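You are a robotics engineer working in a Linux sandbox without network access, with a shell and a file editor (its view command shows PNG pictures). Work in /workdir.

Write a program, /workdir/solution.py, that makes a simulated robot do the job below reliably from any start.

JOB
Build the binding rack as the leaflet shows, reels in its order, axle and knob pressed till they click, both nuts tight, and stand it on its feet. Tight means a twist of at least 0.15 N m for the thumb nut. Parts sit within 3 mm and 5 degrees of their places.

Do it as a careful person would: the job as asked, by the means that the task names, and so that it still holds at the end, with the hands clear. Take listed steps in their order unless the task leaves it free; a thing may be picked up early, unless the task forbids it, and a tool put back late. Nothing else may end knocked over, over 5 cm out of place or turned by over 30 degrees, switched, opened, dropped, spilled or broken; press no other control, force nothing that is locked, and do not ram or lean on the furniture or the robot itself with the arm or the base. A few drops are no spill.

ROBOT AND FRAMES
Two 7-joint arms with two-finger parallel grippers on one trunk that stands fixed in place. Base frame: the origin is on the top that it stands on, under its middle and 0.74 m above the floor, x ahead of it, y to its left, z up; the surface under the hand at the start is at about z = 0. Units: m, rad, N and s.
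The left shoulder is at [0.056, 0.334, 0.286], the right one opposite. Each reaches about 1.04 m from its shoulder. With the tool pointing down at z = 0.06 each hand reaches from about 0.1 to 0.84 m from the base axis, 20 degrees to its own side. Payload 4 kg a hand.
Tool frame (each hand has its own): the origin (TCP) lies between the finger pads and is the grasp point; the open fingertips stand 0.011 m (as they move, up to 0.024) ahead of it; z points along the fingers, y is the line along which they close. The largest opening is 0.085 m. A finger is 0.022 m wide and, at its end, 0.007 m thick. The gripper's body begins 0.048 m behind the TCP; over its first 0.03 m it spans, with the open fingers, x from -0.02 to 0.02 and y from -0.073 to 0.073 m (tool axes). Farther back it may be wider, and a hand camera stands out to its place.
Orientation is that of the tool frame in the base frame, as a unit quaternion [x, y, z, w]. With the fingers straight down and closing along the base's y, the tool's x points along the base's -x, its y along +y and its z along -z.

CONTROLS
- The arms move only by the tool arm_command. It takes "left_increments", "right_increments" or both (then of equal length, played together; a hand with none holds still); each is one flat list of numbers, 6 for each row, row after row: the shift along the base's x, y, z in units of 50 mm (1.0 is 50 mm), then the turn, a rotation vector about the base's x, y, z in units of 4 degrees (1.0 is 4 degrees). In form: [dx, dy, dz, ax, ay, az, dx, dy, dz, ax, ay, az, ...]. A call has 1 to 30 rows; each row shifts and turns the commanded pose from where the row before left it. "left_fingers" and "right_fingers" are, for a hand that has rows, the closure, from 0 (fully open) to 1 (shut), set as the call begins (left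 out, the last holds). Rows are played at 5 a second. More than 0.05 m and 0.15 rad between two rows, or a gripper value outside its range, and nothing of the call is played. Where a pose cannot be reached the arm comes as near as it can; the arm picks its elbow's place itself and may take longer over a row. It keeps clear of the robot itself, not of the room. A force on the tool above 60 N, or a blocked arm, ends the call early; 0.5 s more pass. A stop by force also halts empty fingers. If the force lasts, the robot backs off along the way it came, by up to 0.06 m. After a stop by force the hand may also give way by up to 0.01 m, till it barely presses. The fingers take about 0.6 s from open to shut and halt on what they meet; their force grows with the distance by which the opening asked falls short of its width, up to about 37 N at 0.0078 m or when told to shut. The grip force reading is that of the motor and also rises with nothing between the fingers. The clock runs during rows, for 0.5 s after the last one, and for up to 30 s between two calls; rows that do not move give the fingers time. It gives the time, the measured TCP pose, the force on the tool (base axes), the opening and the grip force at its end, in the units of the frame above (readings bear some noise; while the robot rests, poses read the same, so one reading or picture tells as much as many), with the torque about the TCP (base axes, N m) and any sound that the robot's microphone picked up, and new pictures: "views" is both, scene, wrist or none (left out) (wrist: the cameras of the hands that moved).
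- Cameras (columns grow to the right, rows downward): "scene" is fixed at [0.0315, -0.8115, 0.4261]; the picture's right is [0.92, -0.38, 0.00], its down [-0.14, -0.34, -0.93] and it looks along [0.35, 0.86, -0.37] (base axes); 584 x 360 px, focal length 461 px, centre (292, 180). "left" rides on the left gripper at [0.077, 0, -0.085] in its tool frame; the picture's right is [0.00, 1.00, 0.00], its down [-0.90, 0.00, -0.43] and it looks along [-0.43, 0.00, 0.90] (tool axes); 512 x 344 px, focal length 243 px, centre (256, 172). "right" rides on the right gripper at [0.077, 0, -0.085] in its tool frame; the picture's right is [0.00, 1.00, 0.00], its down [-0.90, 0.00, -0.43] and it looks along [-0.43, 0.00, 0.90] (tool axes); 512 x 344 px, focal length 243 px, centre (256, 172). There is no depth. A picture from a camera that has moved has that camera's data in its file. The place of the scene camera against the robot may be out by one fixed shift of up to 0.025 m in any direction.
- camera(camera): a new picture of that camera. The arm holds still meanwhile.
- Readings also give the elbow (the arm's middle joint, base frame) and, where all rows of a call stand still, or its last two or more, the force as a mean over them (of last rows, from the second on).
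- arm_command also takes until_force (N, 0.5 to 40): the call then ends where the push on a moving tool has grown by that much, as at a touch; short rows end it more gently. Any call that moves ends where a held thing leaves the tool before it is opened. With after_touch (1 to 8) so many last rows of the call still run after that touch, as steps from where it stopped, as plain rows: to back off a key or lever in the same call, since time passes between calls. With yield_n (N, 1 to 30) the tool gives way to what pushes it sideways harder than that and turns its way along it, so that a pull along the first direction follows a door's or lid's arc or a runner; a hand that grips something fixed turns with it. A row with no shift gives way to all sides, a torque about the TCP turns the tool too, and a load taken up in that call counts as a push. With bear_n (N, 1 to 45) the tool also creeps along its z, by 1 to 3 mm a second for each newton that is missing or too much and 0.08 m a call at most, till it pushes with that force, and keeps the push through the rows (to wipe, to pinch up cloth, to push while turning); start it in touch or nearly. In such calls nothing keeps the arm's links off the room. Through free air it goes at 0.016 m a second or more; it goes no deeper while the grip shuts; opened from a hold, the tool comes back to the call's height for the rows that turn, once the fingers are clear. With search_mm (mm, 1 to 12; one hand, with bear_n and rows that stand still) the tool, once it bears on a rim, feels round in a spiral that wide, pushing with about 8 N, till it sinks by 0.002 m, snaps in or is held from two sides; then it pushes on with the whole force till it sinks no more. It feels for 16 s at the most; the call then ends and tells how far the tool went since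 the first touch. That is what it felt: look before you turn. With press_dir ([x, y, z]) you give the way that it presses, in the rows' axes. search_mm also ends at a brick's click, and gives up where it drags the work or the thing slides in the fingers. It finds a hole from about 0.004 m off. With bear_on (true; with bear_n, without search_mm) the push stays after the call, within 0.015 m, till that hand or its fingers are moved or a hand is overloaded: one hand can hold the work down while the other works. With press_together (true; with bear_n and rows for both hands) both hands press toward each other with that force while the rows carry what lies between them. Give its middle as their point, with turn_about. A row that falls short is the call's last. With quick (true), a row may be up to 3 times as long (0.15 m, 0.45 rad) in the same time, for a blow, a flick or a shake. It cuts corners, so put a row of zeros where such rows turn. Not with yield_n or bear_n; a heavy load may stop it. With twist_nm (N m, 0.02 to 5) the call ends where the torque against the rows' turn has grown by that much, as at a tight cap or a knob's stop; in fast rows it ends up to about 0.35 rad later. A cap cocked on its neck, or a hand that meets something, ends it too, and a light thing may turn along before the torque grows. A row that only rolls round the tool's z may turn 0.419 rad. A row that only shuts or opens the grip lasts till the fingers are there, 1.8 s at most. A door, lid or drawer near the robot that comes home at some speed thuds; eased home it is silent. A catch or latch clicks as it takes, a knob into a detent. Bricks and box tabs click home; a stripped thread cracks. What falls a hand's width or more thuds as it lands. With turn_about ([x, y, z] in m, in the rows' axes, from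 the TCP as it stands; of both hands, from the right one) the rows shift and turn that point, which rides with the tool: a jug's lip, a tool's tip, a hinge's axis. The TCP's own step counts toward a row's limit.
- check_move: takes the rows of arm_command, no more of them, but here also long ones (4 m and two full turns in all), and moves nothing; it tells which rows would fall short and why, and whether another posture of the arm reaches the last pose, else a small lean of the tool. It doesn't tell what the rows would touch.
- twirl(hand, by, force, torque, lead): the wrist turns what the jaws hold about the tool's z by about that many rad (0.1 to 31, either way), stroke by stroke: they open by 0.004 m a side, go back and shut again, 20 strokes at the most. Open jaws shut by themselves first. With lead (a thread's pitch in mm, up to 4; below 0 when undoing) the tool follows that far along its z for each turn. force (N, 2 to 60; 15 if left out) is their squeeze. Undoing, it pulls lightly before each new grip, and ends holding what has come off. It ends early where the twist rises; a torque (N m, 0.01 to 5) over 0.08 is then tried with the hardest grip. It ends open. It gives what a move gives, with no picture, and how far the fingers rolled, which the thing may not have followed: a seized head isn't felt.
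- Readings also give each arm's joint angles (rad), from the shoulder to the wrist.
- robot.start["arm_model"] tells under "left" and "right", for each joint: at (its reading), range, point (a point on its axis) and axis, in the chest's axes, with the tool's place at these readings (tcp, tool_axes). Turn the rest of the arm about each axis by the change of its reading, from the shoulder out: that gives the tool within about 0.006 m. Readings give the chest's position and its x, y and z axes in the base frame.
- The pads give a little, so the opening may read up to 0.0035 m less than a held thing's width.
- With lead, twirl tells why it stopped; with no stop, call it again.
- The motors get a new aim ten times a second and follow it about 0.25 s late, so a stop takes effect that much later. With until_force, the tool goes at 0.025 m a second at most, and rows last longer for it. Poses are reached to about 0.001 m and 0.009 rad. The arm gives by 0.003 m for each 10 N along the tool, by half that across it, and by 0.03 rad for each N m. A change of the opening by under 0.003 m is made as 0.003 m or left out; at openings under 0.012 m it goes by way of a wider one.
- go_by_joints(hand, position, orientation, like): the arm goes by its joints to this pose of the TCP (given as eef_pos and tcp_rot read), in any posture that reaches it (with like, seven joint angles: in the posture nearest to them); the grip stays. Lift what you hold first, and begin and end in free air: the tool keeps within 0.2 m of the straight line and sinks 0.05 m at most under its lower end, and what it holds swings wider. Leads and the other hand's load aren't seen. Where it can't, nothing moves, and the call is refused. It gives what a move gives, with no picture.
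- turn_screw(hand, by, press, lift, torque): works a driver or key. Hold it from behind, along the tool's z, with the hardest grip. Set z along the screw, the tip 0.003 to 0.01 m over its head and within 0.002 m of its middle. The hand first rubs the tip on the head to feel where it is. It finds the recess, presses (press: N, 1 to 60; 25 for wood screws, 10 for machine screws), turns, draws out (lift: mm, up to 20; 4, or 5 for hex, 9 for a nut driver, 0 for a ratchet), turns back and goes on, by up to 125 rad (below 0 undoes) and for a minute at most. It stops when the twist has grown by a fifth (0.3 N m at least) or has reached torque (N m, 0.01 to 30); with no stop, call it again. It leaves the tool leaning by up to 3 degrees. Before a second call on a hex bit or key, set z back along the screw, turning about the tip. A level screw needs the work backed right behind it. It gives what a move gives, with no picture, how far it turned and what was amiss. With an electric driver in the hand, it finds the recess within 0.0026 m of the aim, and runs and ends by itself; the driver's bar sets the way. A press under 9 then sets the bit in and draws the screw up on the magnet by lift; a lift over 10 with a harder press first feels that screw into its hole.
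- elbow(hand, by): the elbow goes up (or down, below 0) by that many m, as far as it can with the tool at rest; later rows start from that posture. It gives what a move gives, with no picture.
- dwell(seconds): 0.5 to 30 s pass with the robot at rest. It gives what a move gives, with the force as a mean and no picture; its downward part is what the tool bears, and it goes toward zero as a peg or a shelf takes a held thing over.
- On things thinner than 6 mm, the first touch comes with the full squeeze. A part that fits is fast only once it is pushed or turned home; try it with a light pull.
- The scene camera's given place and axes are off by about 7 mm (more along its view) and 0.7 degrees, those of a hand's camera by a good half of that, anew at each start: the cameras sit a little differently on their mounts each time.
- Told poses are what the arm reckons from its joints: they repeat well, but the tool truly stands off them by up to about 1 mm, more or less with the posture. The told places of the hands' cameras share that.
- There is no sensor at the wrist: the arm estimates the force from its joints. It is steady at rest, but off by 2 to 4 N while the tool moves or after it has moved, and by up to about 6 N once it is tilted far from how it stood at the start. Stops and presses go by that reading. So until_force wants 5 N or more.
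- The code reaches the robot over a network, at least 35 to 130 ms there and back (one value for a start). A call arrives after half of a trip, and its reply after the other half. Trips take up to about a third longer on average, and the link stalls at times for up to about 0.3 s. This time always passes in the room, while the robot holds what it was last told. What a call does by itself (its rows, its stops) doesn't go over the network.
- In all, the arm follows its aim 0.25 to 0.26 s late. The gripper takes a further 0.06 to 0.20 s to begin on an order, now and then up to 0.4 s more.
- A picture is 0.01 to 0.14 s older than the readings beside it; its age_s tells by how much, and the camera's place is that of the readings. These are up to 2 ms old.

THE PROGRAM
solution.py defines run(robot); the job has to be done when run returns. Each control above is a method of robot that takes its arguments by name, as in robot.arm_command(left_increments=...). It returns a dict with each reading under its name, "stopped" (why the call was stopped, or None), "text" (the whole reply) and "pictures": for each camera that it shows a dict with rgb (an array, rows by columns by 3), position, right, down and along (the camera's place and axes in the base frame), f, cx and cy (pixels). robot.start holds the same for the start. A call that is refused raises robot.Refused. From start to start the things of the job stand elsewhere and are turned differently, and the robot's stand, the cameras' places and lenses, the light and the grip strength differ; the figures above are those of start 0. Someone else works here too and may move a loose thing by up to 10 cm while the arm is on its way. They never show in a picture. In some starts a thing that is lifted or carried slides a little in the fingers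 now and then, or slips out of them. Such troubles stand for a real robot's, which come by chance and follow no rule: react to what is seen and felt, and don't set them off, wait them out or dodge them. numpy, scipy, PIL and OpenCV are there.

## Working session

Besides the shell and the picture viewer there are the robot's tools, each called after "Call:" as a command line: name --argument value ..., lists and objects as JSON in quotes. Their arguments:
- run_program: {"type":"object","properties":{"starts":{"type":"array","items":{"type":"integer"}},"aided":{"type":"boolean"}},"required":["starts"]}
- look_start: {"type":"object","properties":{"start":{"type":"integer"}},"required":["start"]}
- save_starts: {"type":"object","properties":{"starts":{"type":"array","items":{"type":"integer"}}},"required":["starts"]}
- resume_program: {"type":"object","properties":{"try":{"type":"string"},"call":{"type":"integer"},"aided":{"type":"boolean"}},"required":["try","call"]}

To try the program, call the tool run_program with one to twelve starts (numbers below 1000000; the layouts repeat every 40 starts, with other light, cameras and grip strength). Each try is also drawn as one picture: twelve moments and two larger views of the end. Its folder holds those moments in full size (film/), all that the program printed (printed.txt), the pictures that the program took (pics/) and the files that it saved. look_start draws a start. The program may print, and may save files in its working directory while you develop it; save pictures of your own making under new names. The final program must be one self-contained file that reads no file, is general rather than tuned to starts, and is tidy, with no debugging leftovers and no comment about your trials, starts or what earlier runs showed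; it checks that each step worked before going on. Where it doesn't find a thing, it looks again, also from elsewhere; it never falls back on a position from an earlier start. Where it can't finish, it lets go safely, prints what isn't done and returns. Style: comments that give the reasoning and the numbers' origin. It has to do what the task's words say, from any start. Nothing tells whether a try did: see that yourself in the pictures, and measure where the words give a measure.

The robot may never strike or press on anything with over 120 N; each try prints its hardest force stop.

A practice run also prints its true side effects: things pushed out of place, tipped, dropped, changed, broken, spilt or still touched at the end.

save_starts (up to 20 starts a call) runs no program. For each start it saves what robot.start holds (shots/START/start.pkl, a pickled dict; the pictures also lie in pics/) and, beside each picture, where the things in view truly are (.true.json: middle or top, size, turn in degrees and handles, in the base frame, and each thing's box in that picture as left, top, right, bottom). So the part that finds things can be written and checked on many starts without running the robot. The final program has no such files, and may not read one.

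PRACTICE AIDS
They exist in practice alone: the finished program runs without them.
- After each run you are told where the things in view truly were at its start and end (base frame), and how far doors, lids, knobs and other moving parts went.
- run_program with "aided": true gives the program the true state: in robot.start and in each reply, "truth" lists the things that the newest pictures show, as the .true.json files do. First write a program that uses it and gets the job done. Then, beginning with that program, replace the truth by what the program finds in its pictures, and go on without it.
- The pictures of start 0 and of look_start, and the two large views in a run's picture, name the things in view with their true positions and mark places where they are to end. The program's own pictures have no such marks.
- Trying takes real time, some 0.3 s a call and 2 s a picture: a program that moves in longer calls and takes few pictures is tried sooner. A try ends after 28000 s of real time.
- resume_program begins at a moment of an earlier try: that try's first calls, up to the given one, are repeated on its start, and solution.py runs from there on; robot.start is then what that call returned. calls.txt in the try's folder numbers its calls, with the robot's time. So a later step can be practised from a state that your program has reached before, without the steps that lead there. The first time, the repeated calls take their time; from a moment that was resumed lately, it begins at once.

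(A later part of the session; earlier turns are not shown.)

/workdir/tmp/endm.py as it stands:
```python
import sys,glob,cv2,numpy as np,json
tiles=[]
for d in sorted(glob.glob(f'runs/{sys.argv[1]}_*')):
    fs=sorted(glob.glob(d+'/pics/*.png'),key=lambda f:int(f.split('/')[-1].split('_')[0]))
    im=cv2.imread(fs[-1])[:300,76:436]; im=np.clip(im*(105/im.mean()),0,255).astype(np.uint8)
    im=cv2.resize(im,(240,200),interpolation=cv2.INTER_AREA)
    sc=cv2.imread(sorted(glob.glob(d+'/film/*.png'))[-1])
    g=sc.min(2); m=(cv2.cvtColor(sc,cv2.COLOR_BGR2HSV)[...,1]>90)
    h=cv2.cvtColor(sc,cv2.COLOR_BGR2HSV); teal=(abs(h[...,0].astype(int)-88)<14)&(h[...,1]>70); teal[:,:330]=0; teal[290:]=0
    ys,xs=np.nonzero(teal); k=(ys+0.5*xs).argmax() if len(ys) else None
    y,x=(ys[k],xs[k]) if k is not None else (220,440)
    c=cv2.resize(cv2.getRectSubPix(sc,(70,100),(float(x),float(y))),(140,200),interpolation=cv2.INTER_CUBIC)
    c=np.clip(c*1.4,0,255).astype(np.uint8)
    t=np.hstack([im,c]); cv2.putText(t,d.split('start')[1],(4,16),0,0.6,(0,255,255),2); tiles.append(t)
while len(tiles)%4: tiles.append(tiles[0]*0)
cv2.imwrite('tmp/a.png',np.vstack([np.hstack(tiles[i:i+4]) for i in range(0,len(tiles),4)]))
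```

View /workdir/tmp/a.png

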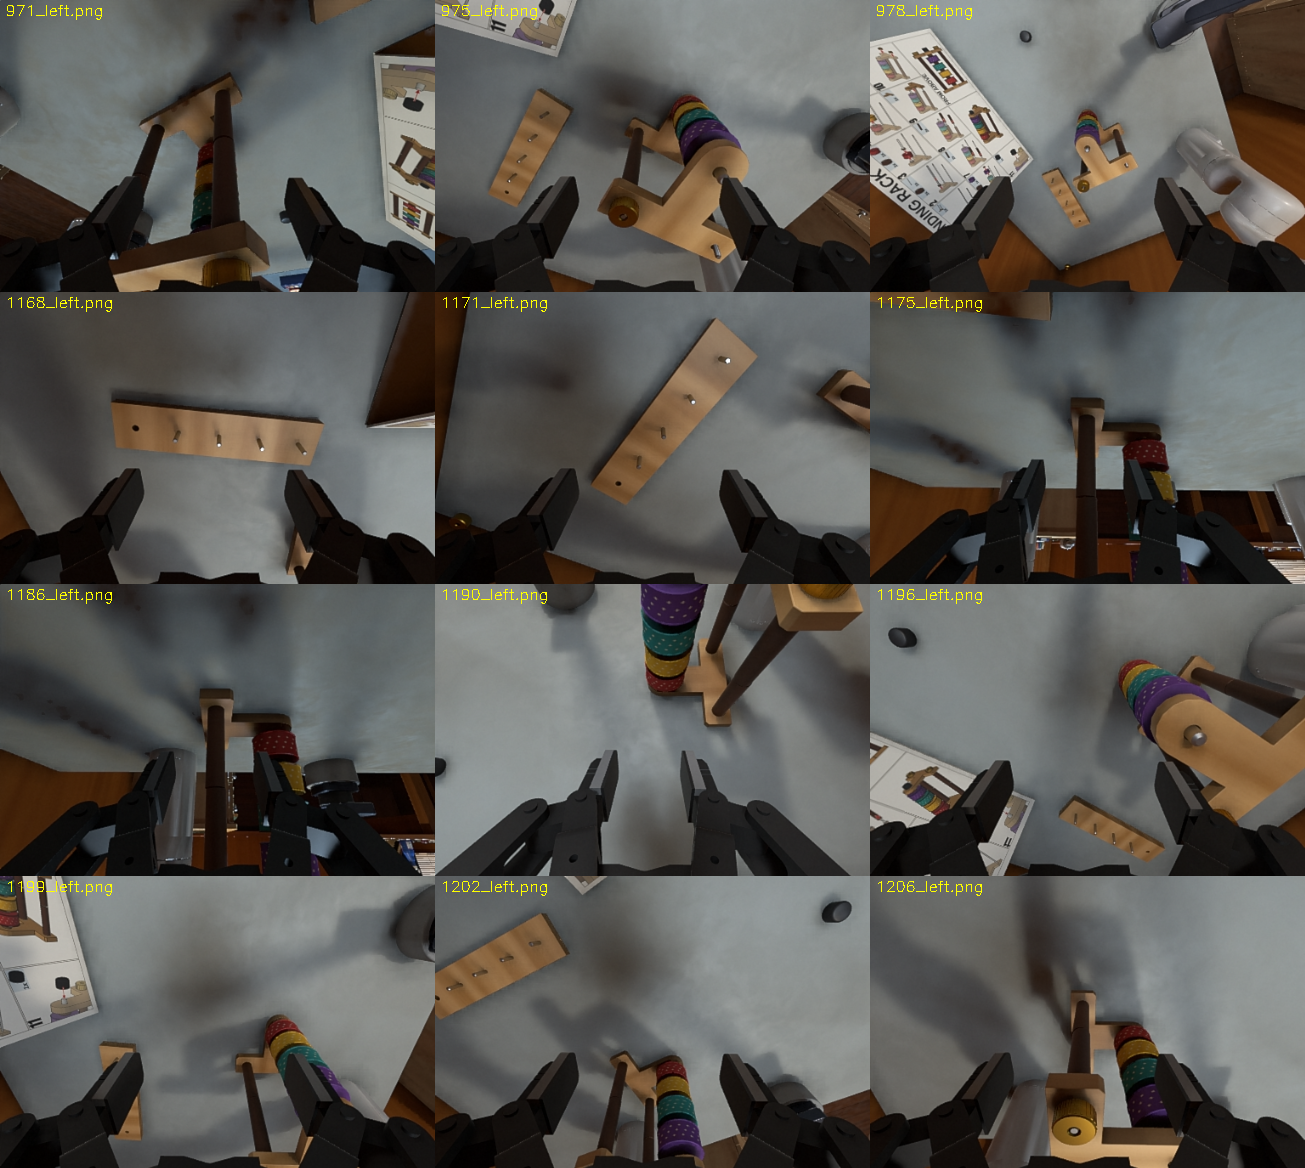

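```bash
cd /workdir && cat src/e_motion.py; sed -n 150,344p src/b_arm.py
```

```text
# ------------------------------------------------------------------------ moving the hands
TOUCH = 7.0      # N; the force reading is off by up to 4 N while the arm moves


class Way:
    """A planned run of one hand through some poses, with its first and last posture."""

    def __init__(self, cost, hand, poses, q, q_end, tag):
        self.cost, self.hand, self.poses, self.q, self.q_end, self.tag = cost, hand, poses, q, q_end, tag


class Hands:
    """The robot's controls, with planning against what is known of the bench."""

    def __init__(self, robot):
        self.robot, self.reading = robot, robot.start
        self.arms = {hand: Arm(robot.start, hand) for hand in HANDS}
        self.mounts = {hand: np.zeros(6) for hand in HANDS}
        self.held = dict.fromkeys(HANDS)         # the thing in each hand
        self.hold = dict.fromkeys(HANDS)         # and its pose in the tool frame
        self.way_out = dict.fromkeys(HANDS)      # see withdraw()
        self.things = []
        self.heard = collections.Counter()       # how often each sound has come
        self.mishaps = 0                         # so far; each one makes the planner try other detours
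        # Until they are seen, the walls count as just clear of the arms, and all up to the
        # top of the axle as solid.
        reach = np.vstack([self.body(hand) for hand in HANDS])
        self.corner = (reach[:, :2] + reach[:, 3:]).max(0).clip(min=(0.64, 0.39))
        self.floor = OVER_ALL

    # ---- state
    def pose(self, hand):
        return Pose(self.reading[hand + '_eef_pos'],
                    Rotation.from_quat(self.reading[hand + '_tcp_rot']).as_matrix())

    def joints(self, hand):
        return np.array(self.reading[hand + '_joint angles'])

    def opening(self, hand):
        return self.reading[hand + '_gripper_width']

    def force(self, hand):
        return np.array(self.reading[hand + '_ft_force'])

    def body(self, hand):
        return self.arms[hand].body(self.joints(hand), self.opening(hand))

    @property
    def clicks(self):
        """How many push fits are home. Each snaps as it goes in, and pops if it comes out again."""
        return self.heard['snap'] + self.heard['click'] - self.heard['pop']

    def listen(self, reply):
        for text in reply['text'].splitlines():
            if text.startswith('heard:'):
                self.heard.update(text[6:].replace(',', ' ').split())
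        return reply

    def call(self, control, **arguments):
        self.reading = self.listen(getattr(self.robot, control)(**arguments))
        for hand, thing in self.held.items():
            if thing is not None:
                thing.pose = self.pose(hand) @ self.hold[hand]
        return self.reading['stopped']

    def view(self, hand, picture):
        return View(picture, self.mounts[hand], self.pose(hand), self.opening(hand),
                    np.vstack([MAST, self.arms[hand].column, self.body(other(hand))]))

    def look(self, hand):
        """A picture from this hand, once it has come to rest."""
        self.rest(hand)
        return self.view(hand, self.listen(self.robot.camera(camera=hand))['pictures'][hand])

    # ---- straight moves
    def rows(self, hand, rows, **options):
        """Play rows of (shift, rotation vector); gives the reason if the call was stopped."""
        rows = np.reshape(rows, (-1, 6)) / np.repeat([0.05, np.radians(4)], 3)
        for first in range(0, len(rows), 30):
            options[hand + '_increments'] = rows[first:first + 30].ravel().tolist()
            stopped = self.call('arm_command', **options)
            if stopped:
                return stopped
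        return None

    def rest(self, hand, rows=1, **options):
        return self.rows(hand, np.zeros((rows, 6)), **options)

    def move(self, hand, goal, step=0.02, touch=None):
        """Go straight to a pose. With touch (N), stop at such a push and tell if there was one."""
        now = self.pose(hand)
        change = np.append(goal.p - now.p, to_rotvec(goal.R @ now.R.T))
        shift, spin = now.distance(goal)
        count = int(max(shift / step, spin / 0.08)) + 1
        # Shorter first and last rows keep the lagging arm on the line and let it settle.
        shares = np.r_[0.5, np.ones(count - 1), 0.35, 0.15] / count
        stopped = self.rows(hand, np.outer(shares, change), **({'until_force': touch} if touch else {}))
        self.check_hold(hand)
        if stopped and not (touch and 'as much as was asked' in stopped):
            raise Trouble(f'the {hand} hand was {stopped}')
        if not stopped and not touch and self.pose(hand).distance(goal)[0] > 0.004:
            # An arm that set out while pressing on something ends off by as much as it was sprung.
            if self.move(hand, goal, 0.005, TOUCH) or self.pose(hand).distance(goal)[0] > 0.006:
                raise Trouble(f'the {hand} hand fell short of its goal')
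        return bool(stopped)

    def settle(self, hand, goal, point=(0, 0, 0)):
        """Go to a pose, and bring one point of the tool frame as near to its place as can be.

        The controller ignores changes of under about 1 mm, so each correction rides on a
        small hop. Against something in the way, corrections would only add up to a hard push.
        """
        free = self.force(hand)
        self.move(hand, goal)
        for _ in range(3):
            self.rest(hand)
            error = goal.at(point) - self.pose(hand).at(point)
            if np.linalg.norm(error) < 0.0007 or np.linalg.norm(self.force(hand) - free) > TOUCH:
                break
            self.rows(hand, [[*(error + 0.0015 * Z), 0, 0, 0], [0, 0, -0.0015, 0, 0, 0]])

    def roll(self, hand, angle, step=0.4, **options):
        """Roll about the tool's z, in rows of at most step; gives the reason if it was stopped."""
        count = int(abs(angle) / step) + 1
        return self.rows(hand, [[0, 0, 0, *self.pose(hand).R[:, 2] * angle / count]] * count + [[0] * 6], **options)

    def press(self, hand, clicks, most=50):
        """Push down harder and harder, up to a force, till so many push fits are home; then ease off.

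        The arm is springy, so that a step of 2 mm adds about 5 N. Push fits take 45 N at most.
        """
        top, free, steps = self.pose(hand).p[2], self.force(hand)[2], 0
        while self.clicks < clicks and self.force(hand)[2] - free < most and steps < 20:
            if self.rows(hand, [[0, 0, -0.002, 0, 0, 0], [0] * 6]):
                return
            steps += 1
        spring = self.pose(hand).p[2] - (top - 0.002 * steps)
        self.rows(hand, [[0, 0, spring / 4, 0, 0, 0]] * 4 + [[0] * 6])

    def set_opening(self, hand, opening):
        if abs(self.opening(hand) - opening) > 0.002 or opening == 0:
            self.rest(hand, **{hand + '_fingers': float(np.clip(1 - opening / FULL_OPENING, 0, 1))})

    def check_hold(self, hand):
        thing = self.held[hand]
        if thing is not None and self.opening(hand) < min(thing.gripped - 0.003, 0.7 * thing.gripped):
            self.held[hand] = None
            thing.lost = True
            raise Trouble(f'the {thing.name} slipped out of the {hand} hand')

    def withdraw(self, hand):
        """Leave close quarters by the way in: straight up to a height, then to a pose.

        Whoever takes the hand close to something notes these in way_out, with the opening
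        for empty fingers, so that it also gets out when a step breaks off.
        """
        if self.way_out[hand]:
            opening, height, pose = self.way_out[hand]
            if self.held[hand] is None:
                squeezing = self.reading[hand + '_gripper_force'] > 10
                self.set_opening(hand, max(opening, self.opening(hand) + 0.005 * squeezing))
            if self.pose(hand).p[2] < height - 0.003:
                self.move(hand, self.pose(hand).raised(height - self.pose(hand).p[2]), step=0.012)
            self.move(hand, pose)
            self.way_out[hand] = None

    # ---- planning
    def room(self, hand, opening=None, load=None, mate=None, others=None, without=None, snug=False):
        """The obstacles for one arm.

        load is (thing, its pose in the tool frame), and mate the thing that it goes onto or
        comes off. others are spheres for the other arm, if that is not where it will be.
        without is a thing to leave out. With snug, the fingers keep no margin from things.
        """
        if load is None and self.held[hand] is not None:
            load = self.held[hand], self.hold[hand]
        gone = load[0] if load else without
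        carried = [gone, *gone.riders] if gone else []
        mates = [t for t in ([mate, *mate.riders] if mate else []) if t not in carried]
        things = spheres_of(t for t in self.things if t not in carried + mates and not t.lost)
        return Room(self.arms[hand], cores(things) if snug else things,
                    np.vstack([MAST, self.body(other(hand)) if others is None else others]),
                    self.corner, self.floor, self.opening(hand) if opening is None else opening,
                    load[0].boxes(load[1]) if load else [], np.vstack([spheres_of(mates)] + [things] * snug))

    def ways(self, hand, options, **room):
        """Plan options of (cost, poses, tag); gives each option's best Way, the best first."""
        ways = {}
        if options:
            for cost, k, *ends in self.room(hand, **room).postures([o[:2] for o in options], self.joints(hand)):
                _, poses, tag = options[k]
                across = max(0, poses[-1].p[1] * (-1 if hand == 'left' else 1))
                ways.setdefault(k, Way(cost + 4 * across, hand, poses, *ends, tag))
        return sorted(ways.values(), key=lambda way: way.cost)

    def travel(self, hand, q, tight=False):
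        """Go by the joints to a posture; False if no way is found.

        Unless things are tight, the way gives everything a berth, the other arm a wide one.
        """
        room = self.room(hand, others=self.body(other(hand)) + (0, 0, 0, 0 if tight else 0.02))
        path = room.path(self.joints(hand), q, self.mishaps, 0.001 if tight else 0.015)
        for node in path or []:
            self.move_joints(hand, self.joints(hand), node)
        return path is not None

    def move_joints(self, hand, q0, q1):
        """One straight move of the joints.

        go_by_joints takes a detour where the tool would stray 0.2 m from its line or sink
        0.05 m under its lower end, and refuses some moves. So a move is halved till it keeps
        well within those bounds and is accepted; a short one can also be made in rows.
        """
        _, _, p, R = self.arms[hand].forward(np.linspace(q0, q1, 11))
        strays = np.linalg.norm(p - np.linspace(p[0], p[-1], 11), axis=1).max()
        if strays < 0.1 and p[:, 2].min() > min(p[0, 2], p[-1, 2]) - 0.025:
            try:
                stopped = self.call('go_by_joints', hand=hand, position=p[-1].tolist(), like=q1.tolist(),
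                                    orientation=Rotation.from_matrix(R[-1]).as_quat().tolist())
            except self.robot.Refused:
                if np.abs(q1 - q0).max() < 0.25:
                    self.move(hand, Pose(p[-1], R[-1]))
                    return
            else:
                self.check_hold(hand)
                if stopped:
                    raise Trouble(f'the {hand} arm was {stopped}')
                return
        self.move_joints(hand, q0, (q0 + q1) / 2)
        self.move_joints(hand, (q0 + q1) / 2, q1)

    def reach(self, ways):
        """Go to the first pose of the best of these ways that a path leads to, if any."""
        tries = [(way, False) for way in ways[:6]] + [(way, True) for way in ways[:2]]
        return next((way for way, tight in tries if self.travel(way.hand, way.q, tight)), None)

    def view_options(self, target, distance, sides, leans=(0.0,)):
        """Poses that put a point in the middle of the picture; the first side is preferred."""
        options = []
        for side, lean in itertools.product(sides, leans):
            R = tool_axes(side, lean)
            pose = Pose(target - R @ (CAMERA_AT + distance * CAMERA_ALONG), R)
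            options.append((abs(wrap(side - sides[0])) + 2 * abs(lean - leans[0]), [pose], None))
        return options


def other(hand):
    return HANDS[1 - HANDS.index(hand)]


        wide = 0.03 + opening / 4
        hand = [((0, 0, -0.12), 0.055), ((0.07, 0, -0.10), 0.04), ((0.05, 0.025, -0.15), 0.04),
                ((0.05, -0.025, -0.15), 0.04), ((0, wide, -0.06), 0.04), ((0, -wide, -0.06), 0.04),
                ((0, opening / 2, 0), 0.03), ((0, -opening / 2, 0), 0.03)]
        return np.vstack([self.column, balls(self.link_balls(joints), self.LINKS[:, 3]),
                          balls(Pose(p, R).at([c for c, _ in hand]), [r for _, r in hand])])


class Room:
    """What one arm has to keep clear of, and with what in its hand.

    Clearances are what is left beyond a margin: 3 mm for the hand, whose place is known
    to about 1 mm, 15 mm for the links, and 12 mm more toward the robot itself, where the
    controller would step in. A load has none, since it may lie close by its neighbours.
    """
    FAR = 0.06

    def __init__(self, arm, things, robot_parts, corner, floor, opening, load, mates):
        """load is a list of boxes in the tool frame. It and the fingers may come as near as
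        they like to the bench and to the spheres in mates."""
        self.arm, self.corner, self.floor = arm, corner, floor
        margin = np.array([0, 0, 0, 0.012])
        self.cloud = np.vstack([mates, things, robot_parts + margin])
        for_hand = np.vstack([self.cloud, arm.column + margin]) + (0, 0, 0, 0.003)
        for_load = np.vstack([things, robot_parts, arm.column]) - (0, 0, 0, 0.002)
        self.boxes = [(pose, half, k < 2, for_hand[len(mates) * (k < 2):].astype(np.float32))
                      for k, (pose, half) in enumerate(hand_boxes(opening))]
        self.boxes += [(pose, half, True, for_load.astype(np.float32)) for pose, half in load]

    def hand_clearance(self, p, R):
        clear = np.full(len(p), self.FAR)
        for pose, half, may_touch, cloud in self.boxes:
            centres, radii = cloud[:, :3], cloud[:, 3]
            middle, axes = p + R @ pose.p, R @ pose.R
            spread = np.abs(axes) @ half
            above = middle[:, 2] - spread[:, 2] - self.floor
            above = np.where(above > -0.002, self.FAR, above) if may_touch and not self.floor \
                else above - 0.008
            clear = np.minimum(clear, np.minimum(
                above, (self.corner - middle[:, :2] - spread[:, :2]).min(1) - 0.015))
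            middle = middle.astype(np.float32)
            apart = (middle ** 2).sum(1)[:, None] + (centres ** 2).sum(1) - 2 * middle @ centres.T
            i, j = np.nonzero(apart < (np.linalg.norm(half) + radii + self.FAR / 2) ** 2)
            beyond = np.abs(np.einsum('nij,ni->nj', axes[i], centres[j] - middle[i])) - half
            gap = np.linalg.norm(np.maximum(beyond, 0), axis=1) + np.minimum(beyond.max(1), 0)
            np.minimum.at(clear, i, gap - radii[j])
        return clear

    def link_clearance(self, joints):
        middles = self.arm.link_balls(joints)
        radii = self.arm.LINKS[:, 3] + 0.015
        walls = np.minimum((self.corner - middles[..., :2]).min(-1), middles[..., 2] - self.floor)
        # The upper arm's root cannot shun a wall that stands close by the shoulder.
        root = np.where(np.arange(len(radii)) < 3, 0.015, 0)
        clear = (walls - radii + root).min(-1)
        cloud = self.cloud[self.cloud[:, 2] + self.cloud[:, 3] > middles[..., 2].min() - 0.12]
        centres = cloud[:, :3].astype(np.float32)
        for k, radius in enumerate(radii):
            middle = middles[:, k].astype(np.float32)
            apart = (middle ** 2).sum(1)[:, None] + (centres ** 2).sum(1) - 2 * middle @ centres.T
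            clear = np.minimum(clear, (np.sqrt(np.maximum(apart, 0)) - cloud[:, 3]).min(1) - radius)
        return np.minimum(clear, self.FAR)

    def line_clearance(self, p, R):
        """The hand's least clearance along each of the lines that sample_lines gives."""
        return self.hand_clearance(p.reshape(-1, 3), R.reshape(-1, 3, 3)).reshape(p.shape[:2]).min(1)

    @staticmethod
    def tightness(clearance):
        """A cost for a hand that has under 15 mm to spare."""
        return 80 * np.maximum(0.015 - clearance, 0)

    def clearance(self, q):
        joints, _, p, R = self.arm.forward(q)
        return np.minimum(self.hand_clearance(p, R), self.link_clearance(joints))

    def postures(self, options, q_now):
        """Rank ways to run through a few tool poses in straight lines.

        options is a list of (cost, poses), all with equally many poses. Gives a list of
        (cost, option's index, postures at the first and the last pose), the best first.
        """
        p, R = sample_lines([poses for _, poses in options])
        steps, clear = p.shape[1], self.line_clearance(p, R)
        tries = np.array(list(itertools.product(
            np.flatnonzero(clear > 0), np.radians([0, -12, 12, -25, 25, -45, 45]), (1, -1))))
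        if not len(tries):
            return []
        index, swivel = tries[:, 0].astype(int), tries[:, 1]
        q, good = self.arm.inverse(p[index, 0], R[index, 0], swivel, tries[:, 2])
        first, strain, links = q.copy(), np.zeros(len(q)), np.full(len(q), self.FAR)
        alive = np.flatnonzero(good & self.arm.within(q))
        for step in range(steps):
            if not len(alive):
                return []
            new, good = self.arm.follow(q[alive], p[index[alive], step], R[index[alive], step], 2)
            good &= self.arm.within(new) & (np.abs(new - q[alive]).max(1) < 0.45)
            q[alive] = new
            strain[alive] = np.maximum(strain[alive], self.arm.strain(new))
            if step % 2 == 0 or step == steps - 1:
                links[alive] = np.minimum(links[alive], self.link_clearance(self.arm.forward(new)[0]))
            alive = alive[good & (links[alive] > 0)]
        cost = (np.array([c for c, _ in options])[index] + strain + 0.4 * np.abs(swivel)
                + self.tightness(clear[index]) + 30 * np.maximum(0.035 - links, 0)
                + 0.15 * np.abs(first - q_now).max(1) + 0.03 * np.abs(first - q_now).sum(1))
        return [(cost[k], index[k], first[k], q[k]) for k in alive[np.argsort(cost[alive])]]

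    def path(self, q0, q1, seed, spare=0.015):
        """Postures that lead from q0 to q1 in straight joint moves, or None.

        The way keeps spare room beyond the margins, less only as near an end as is needed there.
        From an end within the margins it has to get out soon.
        """
        ends = np.array([q0, q1])
        end_clear, end_p = self.clearance(ends), self.arm.forward(ends)[2]

        def free(a, b):
            q = np.linspace(a, b, 3 + int(np.abs(b - a).max() / 0.04))
            _, _, p, R = self.arm.forward(q)
            # The fingers keep pointing down, unless the wrist has to bend over to its other side.
            if (R[:, 2, 2] > (-0.25 if a[5] * b[5] > 0 else 0.5)).any():
                return False
            away = np.linalg.norm(p[:, None] - end_p, axis=2)
            ramp = np.minimum(end_clear + 0.5 * away, end_clear.clip(0) + 0.1 * away) - 0.002
            need = np.minimum(ramp.min(1), spare)
            return all((self.clearance(q[part]) >= need[part]).all()
                       for part in (slice(2, None, 5), slice(None)) if len(q[part]))

        if free(q0, q1):
            return [q1]
        # Detours run through postures above the two ends, some of them straight above, and above places between.
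        rng = np.random.default_rng(seed)
        share = np.r_[np.repeat([0.0, 1.0], 24), rng.uniform(0.1, 0.9, 72)][:, None]
        q = q0 + share * (q1 - q0)
        _, _, p, R = self.arm.forward(q)
        shift = rng.normal(0, 0.06, p.shape) * rng.uniform(0, 1.5, (len(p), 1))
        shift[:, 2] = rng.uniform(0.04, np.maximum(0.5 - p[:, 2], 0.1))
        upright = np.cross(R[:, :, 2], -Z) * rng.uniform(0, 1, (len(p), 1)) ** 2
        shift[:48:8], upright[:48:8] = np.outer([0.03, 0.07, 0.15] * 2, Z), 0
        for part in np.linspace(0.2, 1, 5):
            q, good = self.arm.follow(q, p + part * shift, from_rotvec(part * upright) @ R)
        q = q[good & (np.abs(q) < self.arm.HIGH + 0.05).all(1)]
        if q0[5] * q1[5] < 0:
            # A straight wrist makes the arm long, so it bends over where the elbow is folded.
            folded = (q0 + share[48:72] * (q1 - q0)) * (0, 0, 0, 0, 1, 0, 1)
            folded[:, [0, 1, 3]] = rng.uniform((-0.6, -0.5, 1.9), (1.0, 0.2, 2.4), (24, 3))
            q = np.vstack([q] + [folded + np.eye(7)[5] * bend for bend in (-0.4, 0.4)])
        q = q[self.clearance(q) > min(spare, end_clear.max())] if len(q) else q
        nodes = np.vstack([ends, q])
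        length = np.linalg.norm(nodes[:, None] - nodes, axis=2) + 0.4
        length[0, 1] = length[1, 0] = np.inf
        checked = set()
        for _ in range(400):
            route = shortest_route(length)
            if route is None:
                break
            for a, b in zip(route, route[1:]):
                if (a, b) not in checked and not free(nodes[a], nodes[b]):
                    length[a, b] = length[b, a] = np.inf
                    break
                checked.add((a, b))
            else:
                return list(nodes[route[1:]])
        return None


def shortest_route(length):
    """The shortest chain of nodes from 0 to 1 in a matrix of lengths, or None."""
    best, before = length[0].copy(), np.zeros(len(length), int)
    for _ in range(4):
        through = best[:, None] + length
        better = through.min(0) < best
        before[better], best[better] = through.argmin(0)[better], through.min(0)[better]
    if not np.isfinite(best[1]):
        return None
    route = [1]
    while route[0] != 0:
        route.insert(0, before[route[0]])
    return route


def sample_lines(chains):
    """p and R at most 15 mm and 0.12 rad apart along each chain of poses."""
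    p = np.array([[pose.p for pose in chain] for chain in chains])
    R = np.array([[pose.R for pose in chain] for chain in chains])
    all_p, all_R = [p[:, 0]], [R[:, 0]]
    for k in range(p.shape[1] - 1):
        shift, spin = p[:, k + 1] - p[:, k], to_rotvec(R[:, k + 1] @ R[:, k].transpose(0, 2, 1))
        steps = max(np.linalg.norm(shift, axis=1).max() / 0.015, np.linalg.norm(spin, axis=1).max() / 0.12)
        for share in np.linspace(0, 1, int(steps) + 2)[1:]:
            all_p.append(p[:, k] + share * shift)
            all_R.append(from_rotvec(share * spin) @ R[:, k])
    return np.stack(all_p, 1), np.stack(all_R, 1)
```

```bash
cd /workdir && ./py tmp/endm.py 042; cat tmp/ld39.py; cat exp/w39.py; sed -n '/^class Sighting/,$p' src/g_find.py
```

```text
import glob, json, pickle, sys
sys.path.insert(0,'/workdir')
from lib import *
from PIL import Image
class R: pass
def load(run, start):
    r=R(); r.start=pickle.load(open(f'/workdir/shots/{start}/start.pkl','rb'))
    job=Job(r)
    def view(n,hand=None,opening=FULL_OPENING):
        f=[f for f in glob.glob(f'/workdir/runs/{run}/pics/{n:03d}_*.png') if not hand or hand in f.split('/')[-1]][0]
        hand='left' if 'left' in f.split('/')[-1] else 'right'
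        pic=json.load(open(f[:-3]+'json')); pic['rgb']=np.array(Image.open(f).convert('RGB'))
        p0=r.start['pictures'][hand]
        cam=lambda p: Pose(p['position'],Rotation.from_matrix(np.array([p['right'],p['down'],p['along']]).T).as_matrix())
        tool=cam(pic)@cam(p0).inverse()@job.pose(hand)
        return View(pic,job.mounts[hand],tool,opening,job.fixtures)
    nums=sorted(int(f.split('/')[-1].split('_')[0]) for f in glob.glob(f'/workdir/runs/{run}/pics/*.png'))
    nums=[n for n in nums if n]
    views=[view(0,'left'),view(0,'right')]+[view(n) for n in nums[:8]]
    job.corner=np.array(find_corner(views))
    job.things=identify(views,job.corner,job.fixtures)
    job.order=read_leaflet(views,job.all('leaflet')[0]); job.floor=0
    return job,view,nums
def _build(job):
    job.persist(job.step)
    dbg('holder',job.all('holder')[0].pose.p,np.degrees(job.all('holder')[0].pose.yaw))
Job.build=_build
_run3=run
def run(robot):
    for h in HANDS: robot.start['pictures'][h]=robot.camera(camera=h)['pictures'][h]
    _run3(robot)
class Sighting:
    """Where a missing thing seems to be, with a score from 0 to 1."""

    def __init__(self, score, thing, askew):
        self.score, self.askew = score, askew
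        self.carrier, self.seat, self.middle = thing.carrier, thing.seat, thing.middle

    def near(self, others, distance=0.015):
        return any(np.linalg.norm(self.middle - other.middle) < distance for other in others)


def distinct(sightings):
    """The best sighting at each place, the best first."""
    kept = []
    for sighting in sorted(sightings, key=lambda sighting: -sighting.score):
        if not sighting.near(kept):
            kept.append(sighting)
    return kept


class Search:
    """Looks for one missing thing between two corners, besides the known ones.

    It may have been moved, or have fallen and ended in any attitude, on or against anything.
    """

    # Ranges of hue, saturation and brightness (the bench has 100); the second is for glare.
    BROWN = [((-10, 0.18, 0), (25, 1, 92)), ((-20, 0.1, 0), (20, 1, 110))]
    LOOKS = {'spacer': BROWN, 'sleeve': BROWN, 'knob': [((-60, 0, 0), (360, 0.3, 62))],
             'nut': [((25, 0.58, 20), (65, 1, np.inf)), ((37, 0.35, 20), (65, 1, np.inf))]}

    def __init__(self, views, low, high, thing, known, robot_parts):
        self.views, self.low, self.high, self.thing = views, low, high, thing
        # Whatever moved the thing may have moved its neighbours too.
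        for near in known:
            inside = ((near.middle > (*low, 0)) & (near.middle < (*high, 0.12))).all()
            if inside and not near.carrier and near.kind != 'leaflet':
                near.lost = refit(views, near, known) is False
        self.known = [t for t in known if not (t.carrier or t).lost]
        self.cloud = np.vstack([spheres_of(self.known), robot_parts])
        # What it may lie on: anything but the steep leaflet.
        self.props = np.vstack([spheres_of(t for t in self.known if t.kind != 'leaflet'), robot_parts])
        self.masks = [self.mask(view) for view in views if thing.kind in TURNED]

    def mask(self, view):
        """Where a picture has the thing's colour, with bores and glints filled in."""
        colours = np.dstack(list(hsv(balanced(view))))
        if self.thing.kind == 'axle':
            mask = self.streaks(view)
        elif self.thing.kind == 'reel':
            mask = has_colour(colours[..., 0], colours[..., 1], self.thing.colour)
        else:
            mask = np.any([((colours >= low) & (colours <= high)).all(2) for low, high in self.LOOKS[self.thing.kind]], 0)
        return np.pad(cv2.morphologyEx(mask.astype(np.float32), cv2.MORPH_CLOSE, np.ones((7, 7)))[1:-1, 1:-1], 1)

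    def streaks(self, view):
        """Steel has no colour of its own. It shows as a narrow mark on the bench that no known thing accounts for."""
        rgb = balanced(view).clip(8, 255)
        around = cv2.medianBlur(rgb.astype(np.uint8), 21)
        _, saturation, bright = hsv(around)
        bench = cv2.erode(((saturation < 0.3) & (bright > 30)).astype(np.uint8), np.ones((7, 7)))
        depths = view.camera.local(self.cloud[:, :3])[:, 2]
        for pixel, radius, depth in zip(view.project(self.cloud[:, :3]), self.cloud[:, 3], depths):
            if depth > 0.05:
                cv2.circle(bench, pixel.round().astype(int).tolist(), round(view.f * radius / depth) + 3, 0, -1)
        marked = cv2.blur(np.abs(np.log(rgb / around)).max(2), (3, 3)) > 0.12
        return marked & (bench > 0)

    def votes(self, spheres):
        """For each sphere, how many views see its near side, and how many of those show the thing's colour there."""
        middles, radii = spheres[:, :3], spheres[:, 3:]
        seen = np.array([view.sees(middles + radii * unit(view.camera.p - middles), self.cloud) for view in self.views])
        shows = np.array([view.sample(middles[None], mask)[0] > 0.5 for view, mask in zip(self.views, self.masks)])
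        return seen.sum(0), (seen & shows).sum(0)

    def slide_to_collar(self):
        """Shift the fallen axle along itself to where a brass band crosses it; gives how plain that is, from 0 to 1."""
        pose, shifts, marks = self.thing.pose, np.arange(-0.03, 0.0305, 0.001), []
        for view in self.views:
            rim = [COLLAR_R * level(heading(pose.local(view.camera.p)) + a) for a in np.linspace(-0.5, 0.5, 5)]
            points = pose.at(np.outer(shifts + AXLE_STUB + COLLAR_H / 2, Z)[:, None] + rim)
            colours = np.log(view.sample(points).clip(10))
            # The band differs from the shaft 5 mm to either side, and has less blue against its green.
            steps = colours[5:-5] - np.array([colours[:-10], colours[10:]])
            mark = (np.linalg.norm(steps, axis=3) + 2 * (steps[..., 1] - steps[..., 2])).min(0)
            marks.append((mark * view.sees(points[5:-5], self.cloud)).mean(1))
        # In the two views that show it best, a collar comes to 0.5 or more and a bare end to under 0.3.
        marks = np.sort(marks, axis=0)[-2:].mean(0)
        self.thing.pose = pose @ Pose(shifts[5 + marks.argmax()] * Z)
        return np.interp(marks.max(), (0.2, 0.5), (0, 1))

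    def rate(self, play, reaches):
        """Fit the thing from where it is; gives how well its outline and colour show there, from 0 to 1."""
        thing, score = self.thing, 1.0
        if thing.kind == 'axle' and thing.fallen:
            fit(self.views, [thing], self.known, play, reaches=reaches)
            score, reaches = 0.7 + 0.3 * self.slide_to_collar(), (3, 2)
        count, share = fit(self.views, [thing], self.known + thing.riders, play, reaches=reaches)[0]
        if self.masks:
            seen, coloured = self.votes(thing.balls())
            score *= 0.5 + min(coloured.sum() / max(seen.sum(), 1), 0.5)
        return score * share * min(count / 20, 1)

    def seated(self, carrier, seat):
        """A sighting for the thing on one of its seats."""
        thing, before = self.thing, (self.thing.carrier, self.thing.seat)
        thing.put_on(carrier, seat)
        refit(self.views, carrier, self.known)
        with supposing(thing, thing.pose):
            score = self.rate(ON_BENCH.clip(max=0.001), (3, 2))
        sighting = Sighting(score, thing, False)
        thing.put_on(*before)
        return sighting

    def wedged(self, carrier, seat):
        """A sighting for the axle aslant in a hole, with its stub jammed half way in."""
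        foot, slopes = carrier.pose.at(seat.p) + AXLE_STUB / 2 * Z, np.arange(-0.6, 0.6, 0.02)
        axes = unit(plane_grid(slopes, slopes, 1).reshape(-1, 1, 3))
        shafts = foot + axes * np.linspace(0.04, AXLE_LENGTH, 30)[:, None]
        marks = sum(view.sample(shafts, mask) for view, mask in zip(self.views, self.masks)).sum(1)
        with supposing(self.thing, Pose(foot, swing(Z, axes[marks.argmax(), 0]))):
            return Sighting(self.rate(ANYHOW, (6, 4, 3, 2)), self.thing, True)

    def loose(self, guesses, play):
        """Sightings, fitted from these poses, in which the thing could lie at rest."""
        thing, found, free = self.thing, [], play is ANYHOW
        for pose, reaches in itertools.product(guesses, ((4, 3, 2), (10, 6, 4, 3, 2))):
            with supposing(thing, pose):
                # With all that freedom, an outline has to fit clearly better to count.
                score = self.rate(play, reaches) - 0.1 * free
                if thing.kind in TURNED and thing.kind not in ONE_WAY and thing.pose.R[2, 2] < -0.5:
                    thing.pose = flipped(thing.pose, thing)
                lowest = (cores(thing.balls()) @ (0, 0, 1, -1)).min()
                if lowest > -0.002 and not room_taken(thing, [cores(self.cloud)], -0.004):
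                    propless = free and not room_taken(thing, [self.cloud], 0.004)
                    found.append(Sighting(score - 0.15 * propless, thing, free or lowest > 0.009))
        return found

    def ground(self, points, below):
        """The height of what lies under each of some points, of all that is lower than below."""
        cloud = self.cloud[self.cloud[:, 2] < below]
        under = np.linalg.norm(points[:, None, :2] - cloud[:, :2], axis=2) < cloud[:, 3]
        return (under * (cloud[:, 2] + cloud[:, 3] - 0.0015)).max(1, initial=0)

    def rested(self, pose, fallen):
        """The upright or fallen attitude that is nearest to a pose, on the bench under its middle."""
        thing, rests = self.thing, resting_poses(self.thing.kind, fallen)
        rests += [flipped(rest, thing) for rest in rests if thing.kind != 'axle']
        return max(rests, key=lambda rest: rest.R[:, 2] @ pose.R[:, 2]).moved(flat(pose.at(thing.height / 2 * Z)))

    def on_bench(self):
        """Poses, upright or fallen, in which the bench shows about the thing's shape."""
        thing, poses = self.thing, []
        bench = Map(self.views, self.low, self.high, min(TURNED.get(thing.kind, [BOARD])[0], 0.015), self.known)
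        for fallen in {'axle': [True]}.get(thing.kind, [False] + [True] * (thing.kind in TURNED)):
            for _, found in find_shapes(bench, thing, resting_poses(thing.kind, fallen), 0.25)[:5]:
                # Its shape does not tell its ends apart; its outline does, or that of its riders.
                poses.append(found.pose)
                if thing.kind in ONE_WAY:
                    poses.append(self.rested(flipped(found.pose, thing), fallen))
                elif thing.kind == 'holder':
                    poses.append(found.pose @ lying(0 * Z, np.pi))
        return poses

    def propped(self, pose):
        """A level pose of a long part, tilted to rest as low as it can on what it lies across."""
        half, axis = self.thing.height / 2, pose.R[:, 2]
        middle, along, slopes = pose.at(half * Z), np.linspace(-half, half, 41), np.linspace(-0.4, 0.4, 161)
        lifts = (self.ground(middle + np.outer(along, axis), 0.03) - np.outer(slopes, along)).max(1)
        return Pose(middle + lifts.min() * Z, swing(axis, axis + slopes[lifts.argmin()] * Z)) @ pose.moved(-middle)

    def coloured_points(self):
        """Points 4 mm apart, on the bench or on something, that have the thing's colour in most
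        views that see them. A fourth column has a weight, which is 1 where all those views agree."""
        tree, found = cKDTree(self.props[:, :3]), [np.zeros((0, 4))]
        size = max(2 * TURNED[self.thing.kind][0], 0.7 * self.thing.height)
        for z in np.arange(0.002, TIP_Z + 0.02, 0.004):
            grid = plane_grid(*(np.arange(*ends, 0.004) for ends in zip(self.low, self.high)), z)
            points = grid[sum(view.sample(grid, mask) for view, mask in zip(self.views, self.masks)) > 1.5]
            distance, nearest = tree.query(points)
            gap = distance - self.props[nearest, 3]
            points = points[(gap > 0) & (np.minimum(gap, z) < size)][:20000]
            if len(points):
                seen, coloured = self.votes(balls(points, 0))
                share = coloured / np.maximum(seen, 1)
                found.append(np.column_stack([points, share ** 3])[(coloured >= 2) & (share > 0.6)])
        return np.vstack(found)

    def anywhere(self):
        """Poses in which the thing covers the most coloured points, at up to five places.

        Pairs of points suggest its middle and its axis. A short part is tried in all
        attitudes. A long one may show only in part, so it is also tried from either end.
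        """
        (radius, height, _), rng = TURNED[self.thing.kind], np.random.default_rng(0)
        attitudes = [Z] + [unit(level(a) + up * Z) for up, step, end in ((1, 60, 360), (0, 45, 180))
                           for a in np.radians(np.arange(0, end, step))]
        left, poses = self.coloured_points(), []
        left = left[::1 + len(left) // 4000]
        for _ in range(5):
            if len(left) < 8:
                break
            points, weights = left[:, :3], left[:, 3]
            a, b = rng.choice(points, (2, 50000), p=weights / weights.sum())
            pairs = np.flatnonzero(np.linalg.norm(a - b, axis=1) < max(height, radius))[:800]
            offsets, axes = points - (a + b)[pairs, None] / 2, unit((a - b)[pairs] + 1e-6 * Z)
            along = np.einsum('npi,ni->np', offsets, axes)
            across = np.sqrt(np.maximum((offsets ** 2).sum(2) - along ** 2, 0))
            beyond = np.maximum(np.abs(along) - max(height / 2, radius), across - radius)
            k = ((beyond < 0) @ weights).argmax()
            middle = np.average(points, 0, weights * (beyond[k] < 0.002))
            if height > 0.05:
                ends = np.percentile((points[beyond[k] < 0] - middle) @ axes[k], (1, 99))
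                tries = [(middle + shift * axes[k], axes[k]) for shift in (0, *(ends + (height / 2, -height / 2)))]
            else:
                tries = [(middle, axis) for axis in attitudes]
            poses += [Pose(point - height / 2 * axis, swing(Z, axis + 1e-6 * X)) for point, axis in tries]
            left = left[beyond[k] > 0.008]
        return poses + [flipped(pose, self.thing) for pose in poses if self.thing.kind in ONE_WAY]

    def levelled(self, sighting):
        """The upright and the fallen pose nearest to a sighting, on the bench or on what is under it."""
        heights = {0, *self.ground(sighting.middle[None], sighting.middle[2] - 0.008)}
        return [self.rested(sighting.seat, fallen).raised(z) for fallen in (False, True) for z in heights]

    def sightings(self, places, hints=()):
        """Where the thing may be, the best first.

        places are likely ones, as (carrier or None, seat), and hints are sightings from other views.
        """
        thing = self.thing
        seated = [self.seated(*place) for place in places if place[0]]
        guesses = [seat for carrier, seat in places if not carrier] + self.on_bench()
        found = self.loose(guesses + [hint.seat for hint in hints if not hint.askew], ON_BENCH)
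        if all(sighting.score < 0.85 for sighting in seated + found) and thing.kind not in ('frame', 'holder'):
            guesses += [self.propped(pose) for pose in guesses if thing.height > 0.05 and abs(pose.R[2, 2]) < 0.5]
            guesses += [hint.seat for hint in hints] + (self.anywhere() if self.masks else [])
            free = distinct(self.loose(guesses, ANYHOW))[:3]
            found += free + self.loose([pose for one in free if thing.kind in TURNED for pose in self.levelled(one)], ON_BENCH)
            found += [self.wedged(*place) for place in places if place[0] and thing.kind == 'axle']
        # What seems to lie loose right at one of the seats does sit there.
        for sighting in found:
            if sighting.near(seated, 0.006):
                nearest = min(seated, key=lambda one: np.linalg.norm(one.middle - sighting.middle))
                nearest.score = max(nearest.score, sighting.score)
        return [sighting for sighting in distinct(seated + found) if sighting.score > least_share(thing) - 0.1]


def identify(views, corner, robot_parts):
    """All things of the job in a set of views, or None; calibrates the cameras on the way."""
    low, high = corner - (BENCH_DEPTH, BENCH_WIDTH), corner - 0.005
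    leaflet = find_leaflet(views, corner)
    fit(views, [leaflet], [], reaches=(10, 6, 4))
    large = detect(views, low, high, {'reel', 'cheek', 'holder'}, [leaflet], robot_parts, least=0)
    if sorted(t.name for t in large) != sorted(['cheek', 'cheek', 'holder'] + [c + ' reel' for c in REEL_HUES]):
        return None
    fit(views, large, large + [leaflet], reaches=(8, 6, 4, 3), calibrate=True)
    if fit(views, [leaflet], [], play=ON_BENCH.clip(min=0.002), reaches=(5, 3, 2))[0][1] < 0.5:
        return None
    # Of the two cheeks, the frame is the one with rods.
    frame = max((t for t in large if t.kind == 'cheek'), key=lambda cheek: sum(
        support(views, Thing('rod', cheek.pose @ Pose(rod)), [leaflet]) for rod in RODS))
    frame.kind = frame.name = 'frame'
    # The holder's board looks the same both ways round; the parts on it do not.
    holder = next(t for t in large if t.kind == 'holder')
    holder.pose = max((holder.pose @ lying(0 * Z, yaw) for yaw in (0, np.pi)), key=lambda pose: sum(
        support(views, Thing(kind, pose @ seat), [leaflet]) for kind, seat in HOLDER_SEATS))
    for kind, seat in HOLDER_SEATS:
        Thing(kind, seat).put_on(holder, seat)
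    things = [leaflet] + large + holder.riders
    found = detect(views, low, high, {'spacer', 'nut', 'knob'}, things, robot_parts)
    small = [t for kind, count in SMALL_PARTS.items() for t in [t for t in found if t.kind == kind][:count]]
    if len(small) < sum(SMALL_PARTS.values()):
        return None
    fit(views, large + small, things + small, reaches=(4, 3, 2, 2), calibrate=True)
    return things + small
```

View /workdir/tmp/a.png

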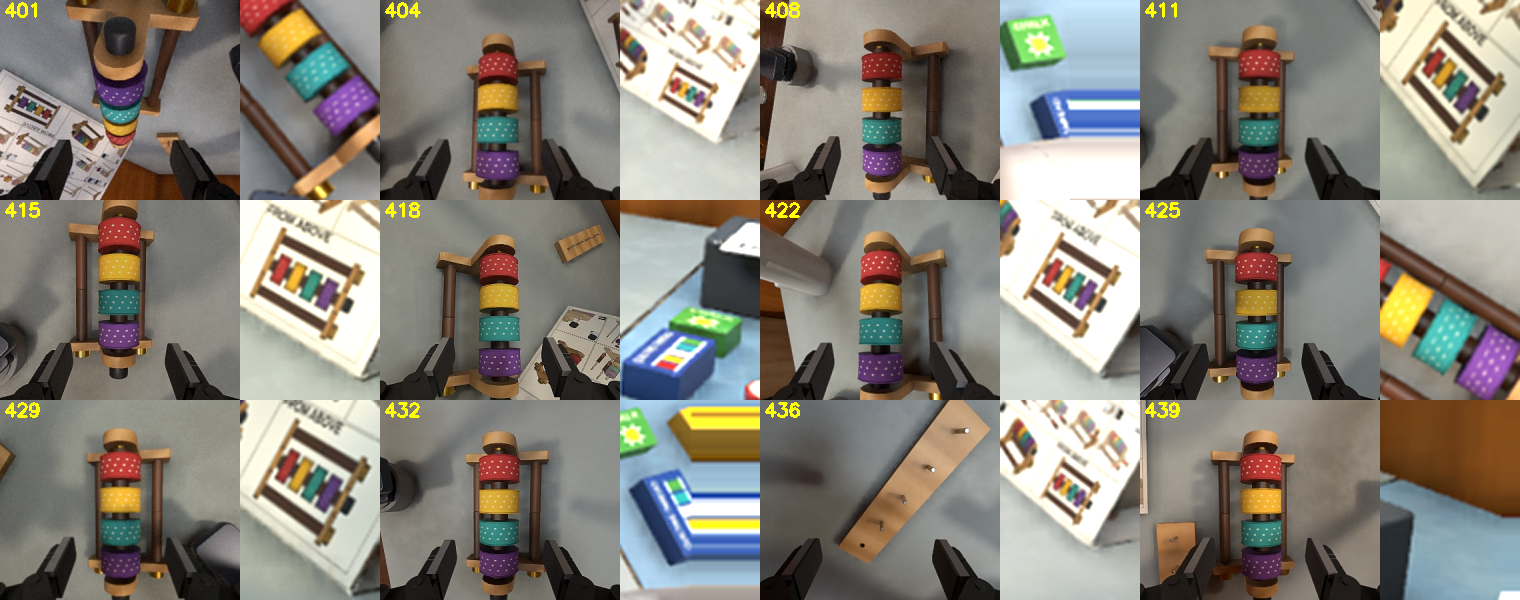

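Call:
save_starts --starts '[436]'

```text
shots/436: start.pkl, pics/000_scene.true.json, pics/000_right.true.json, pics/000_left.true.json
```

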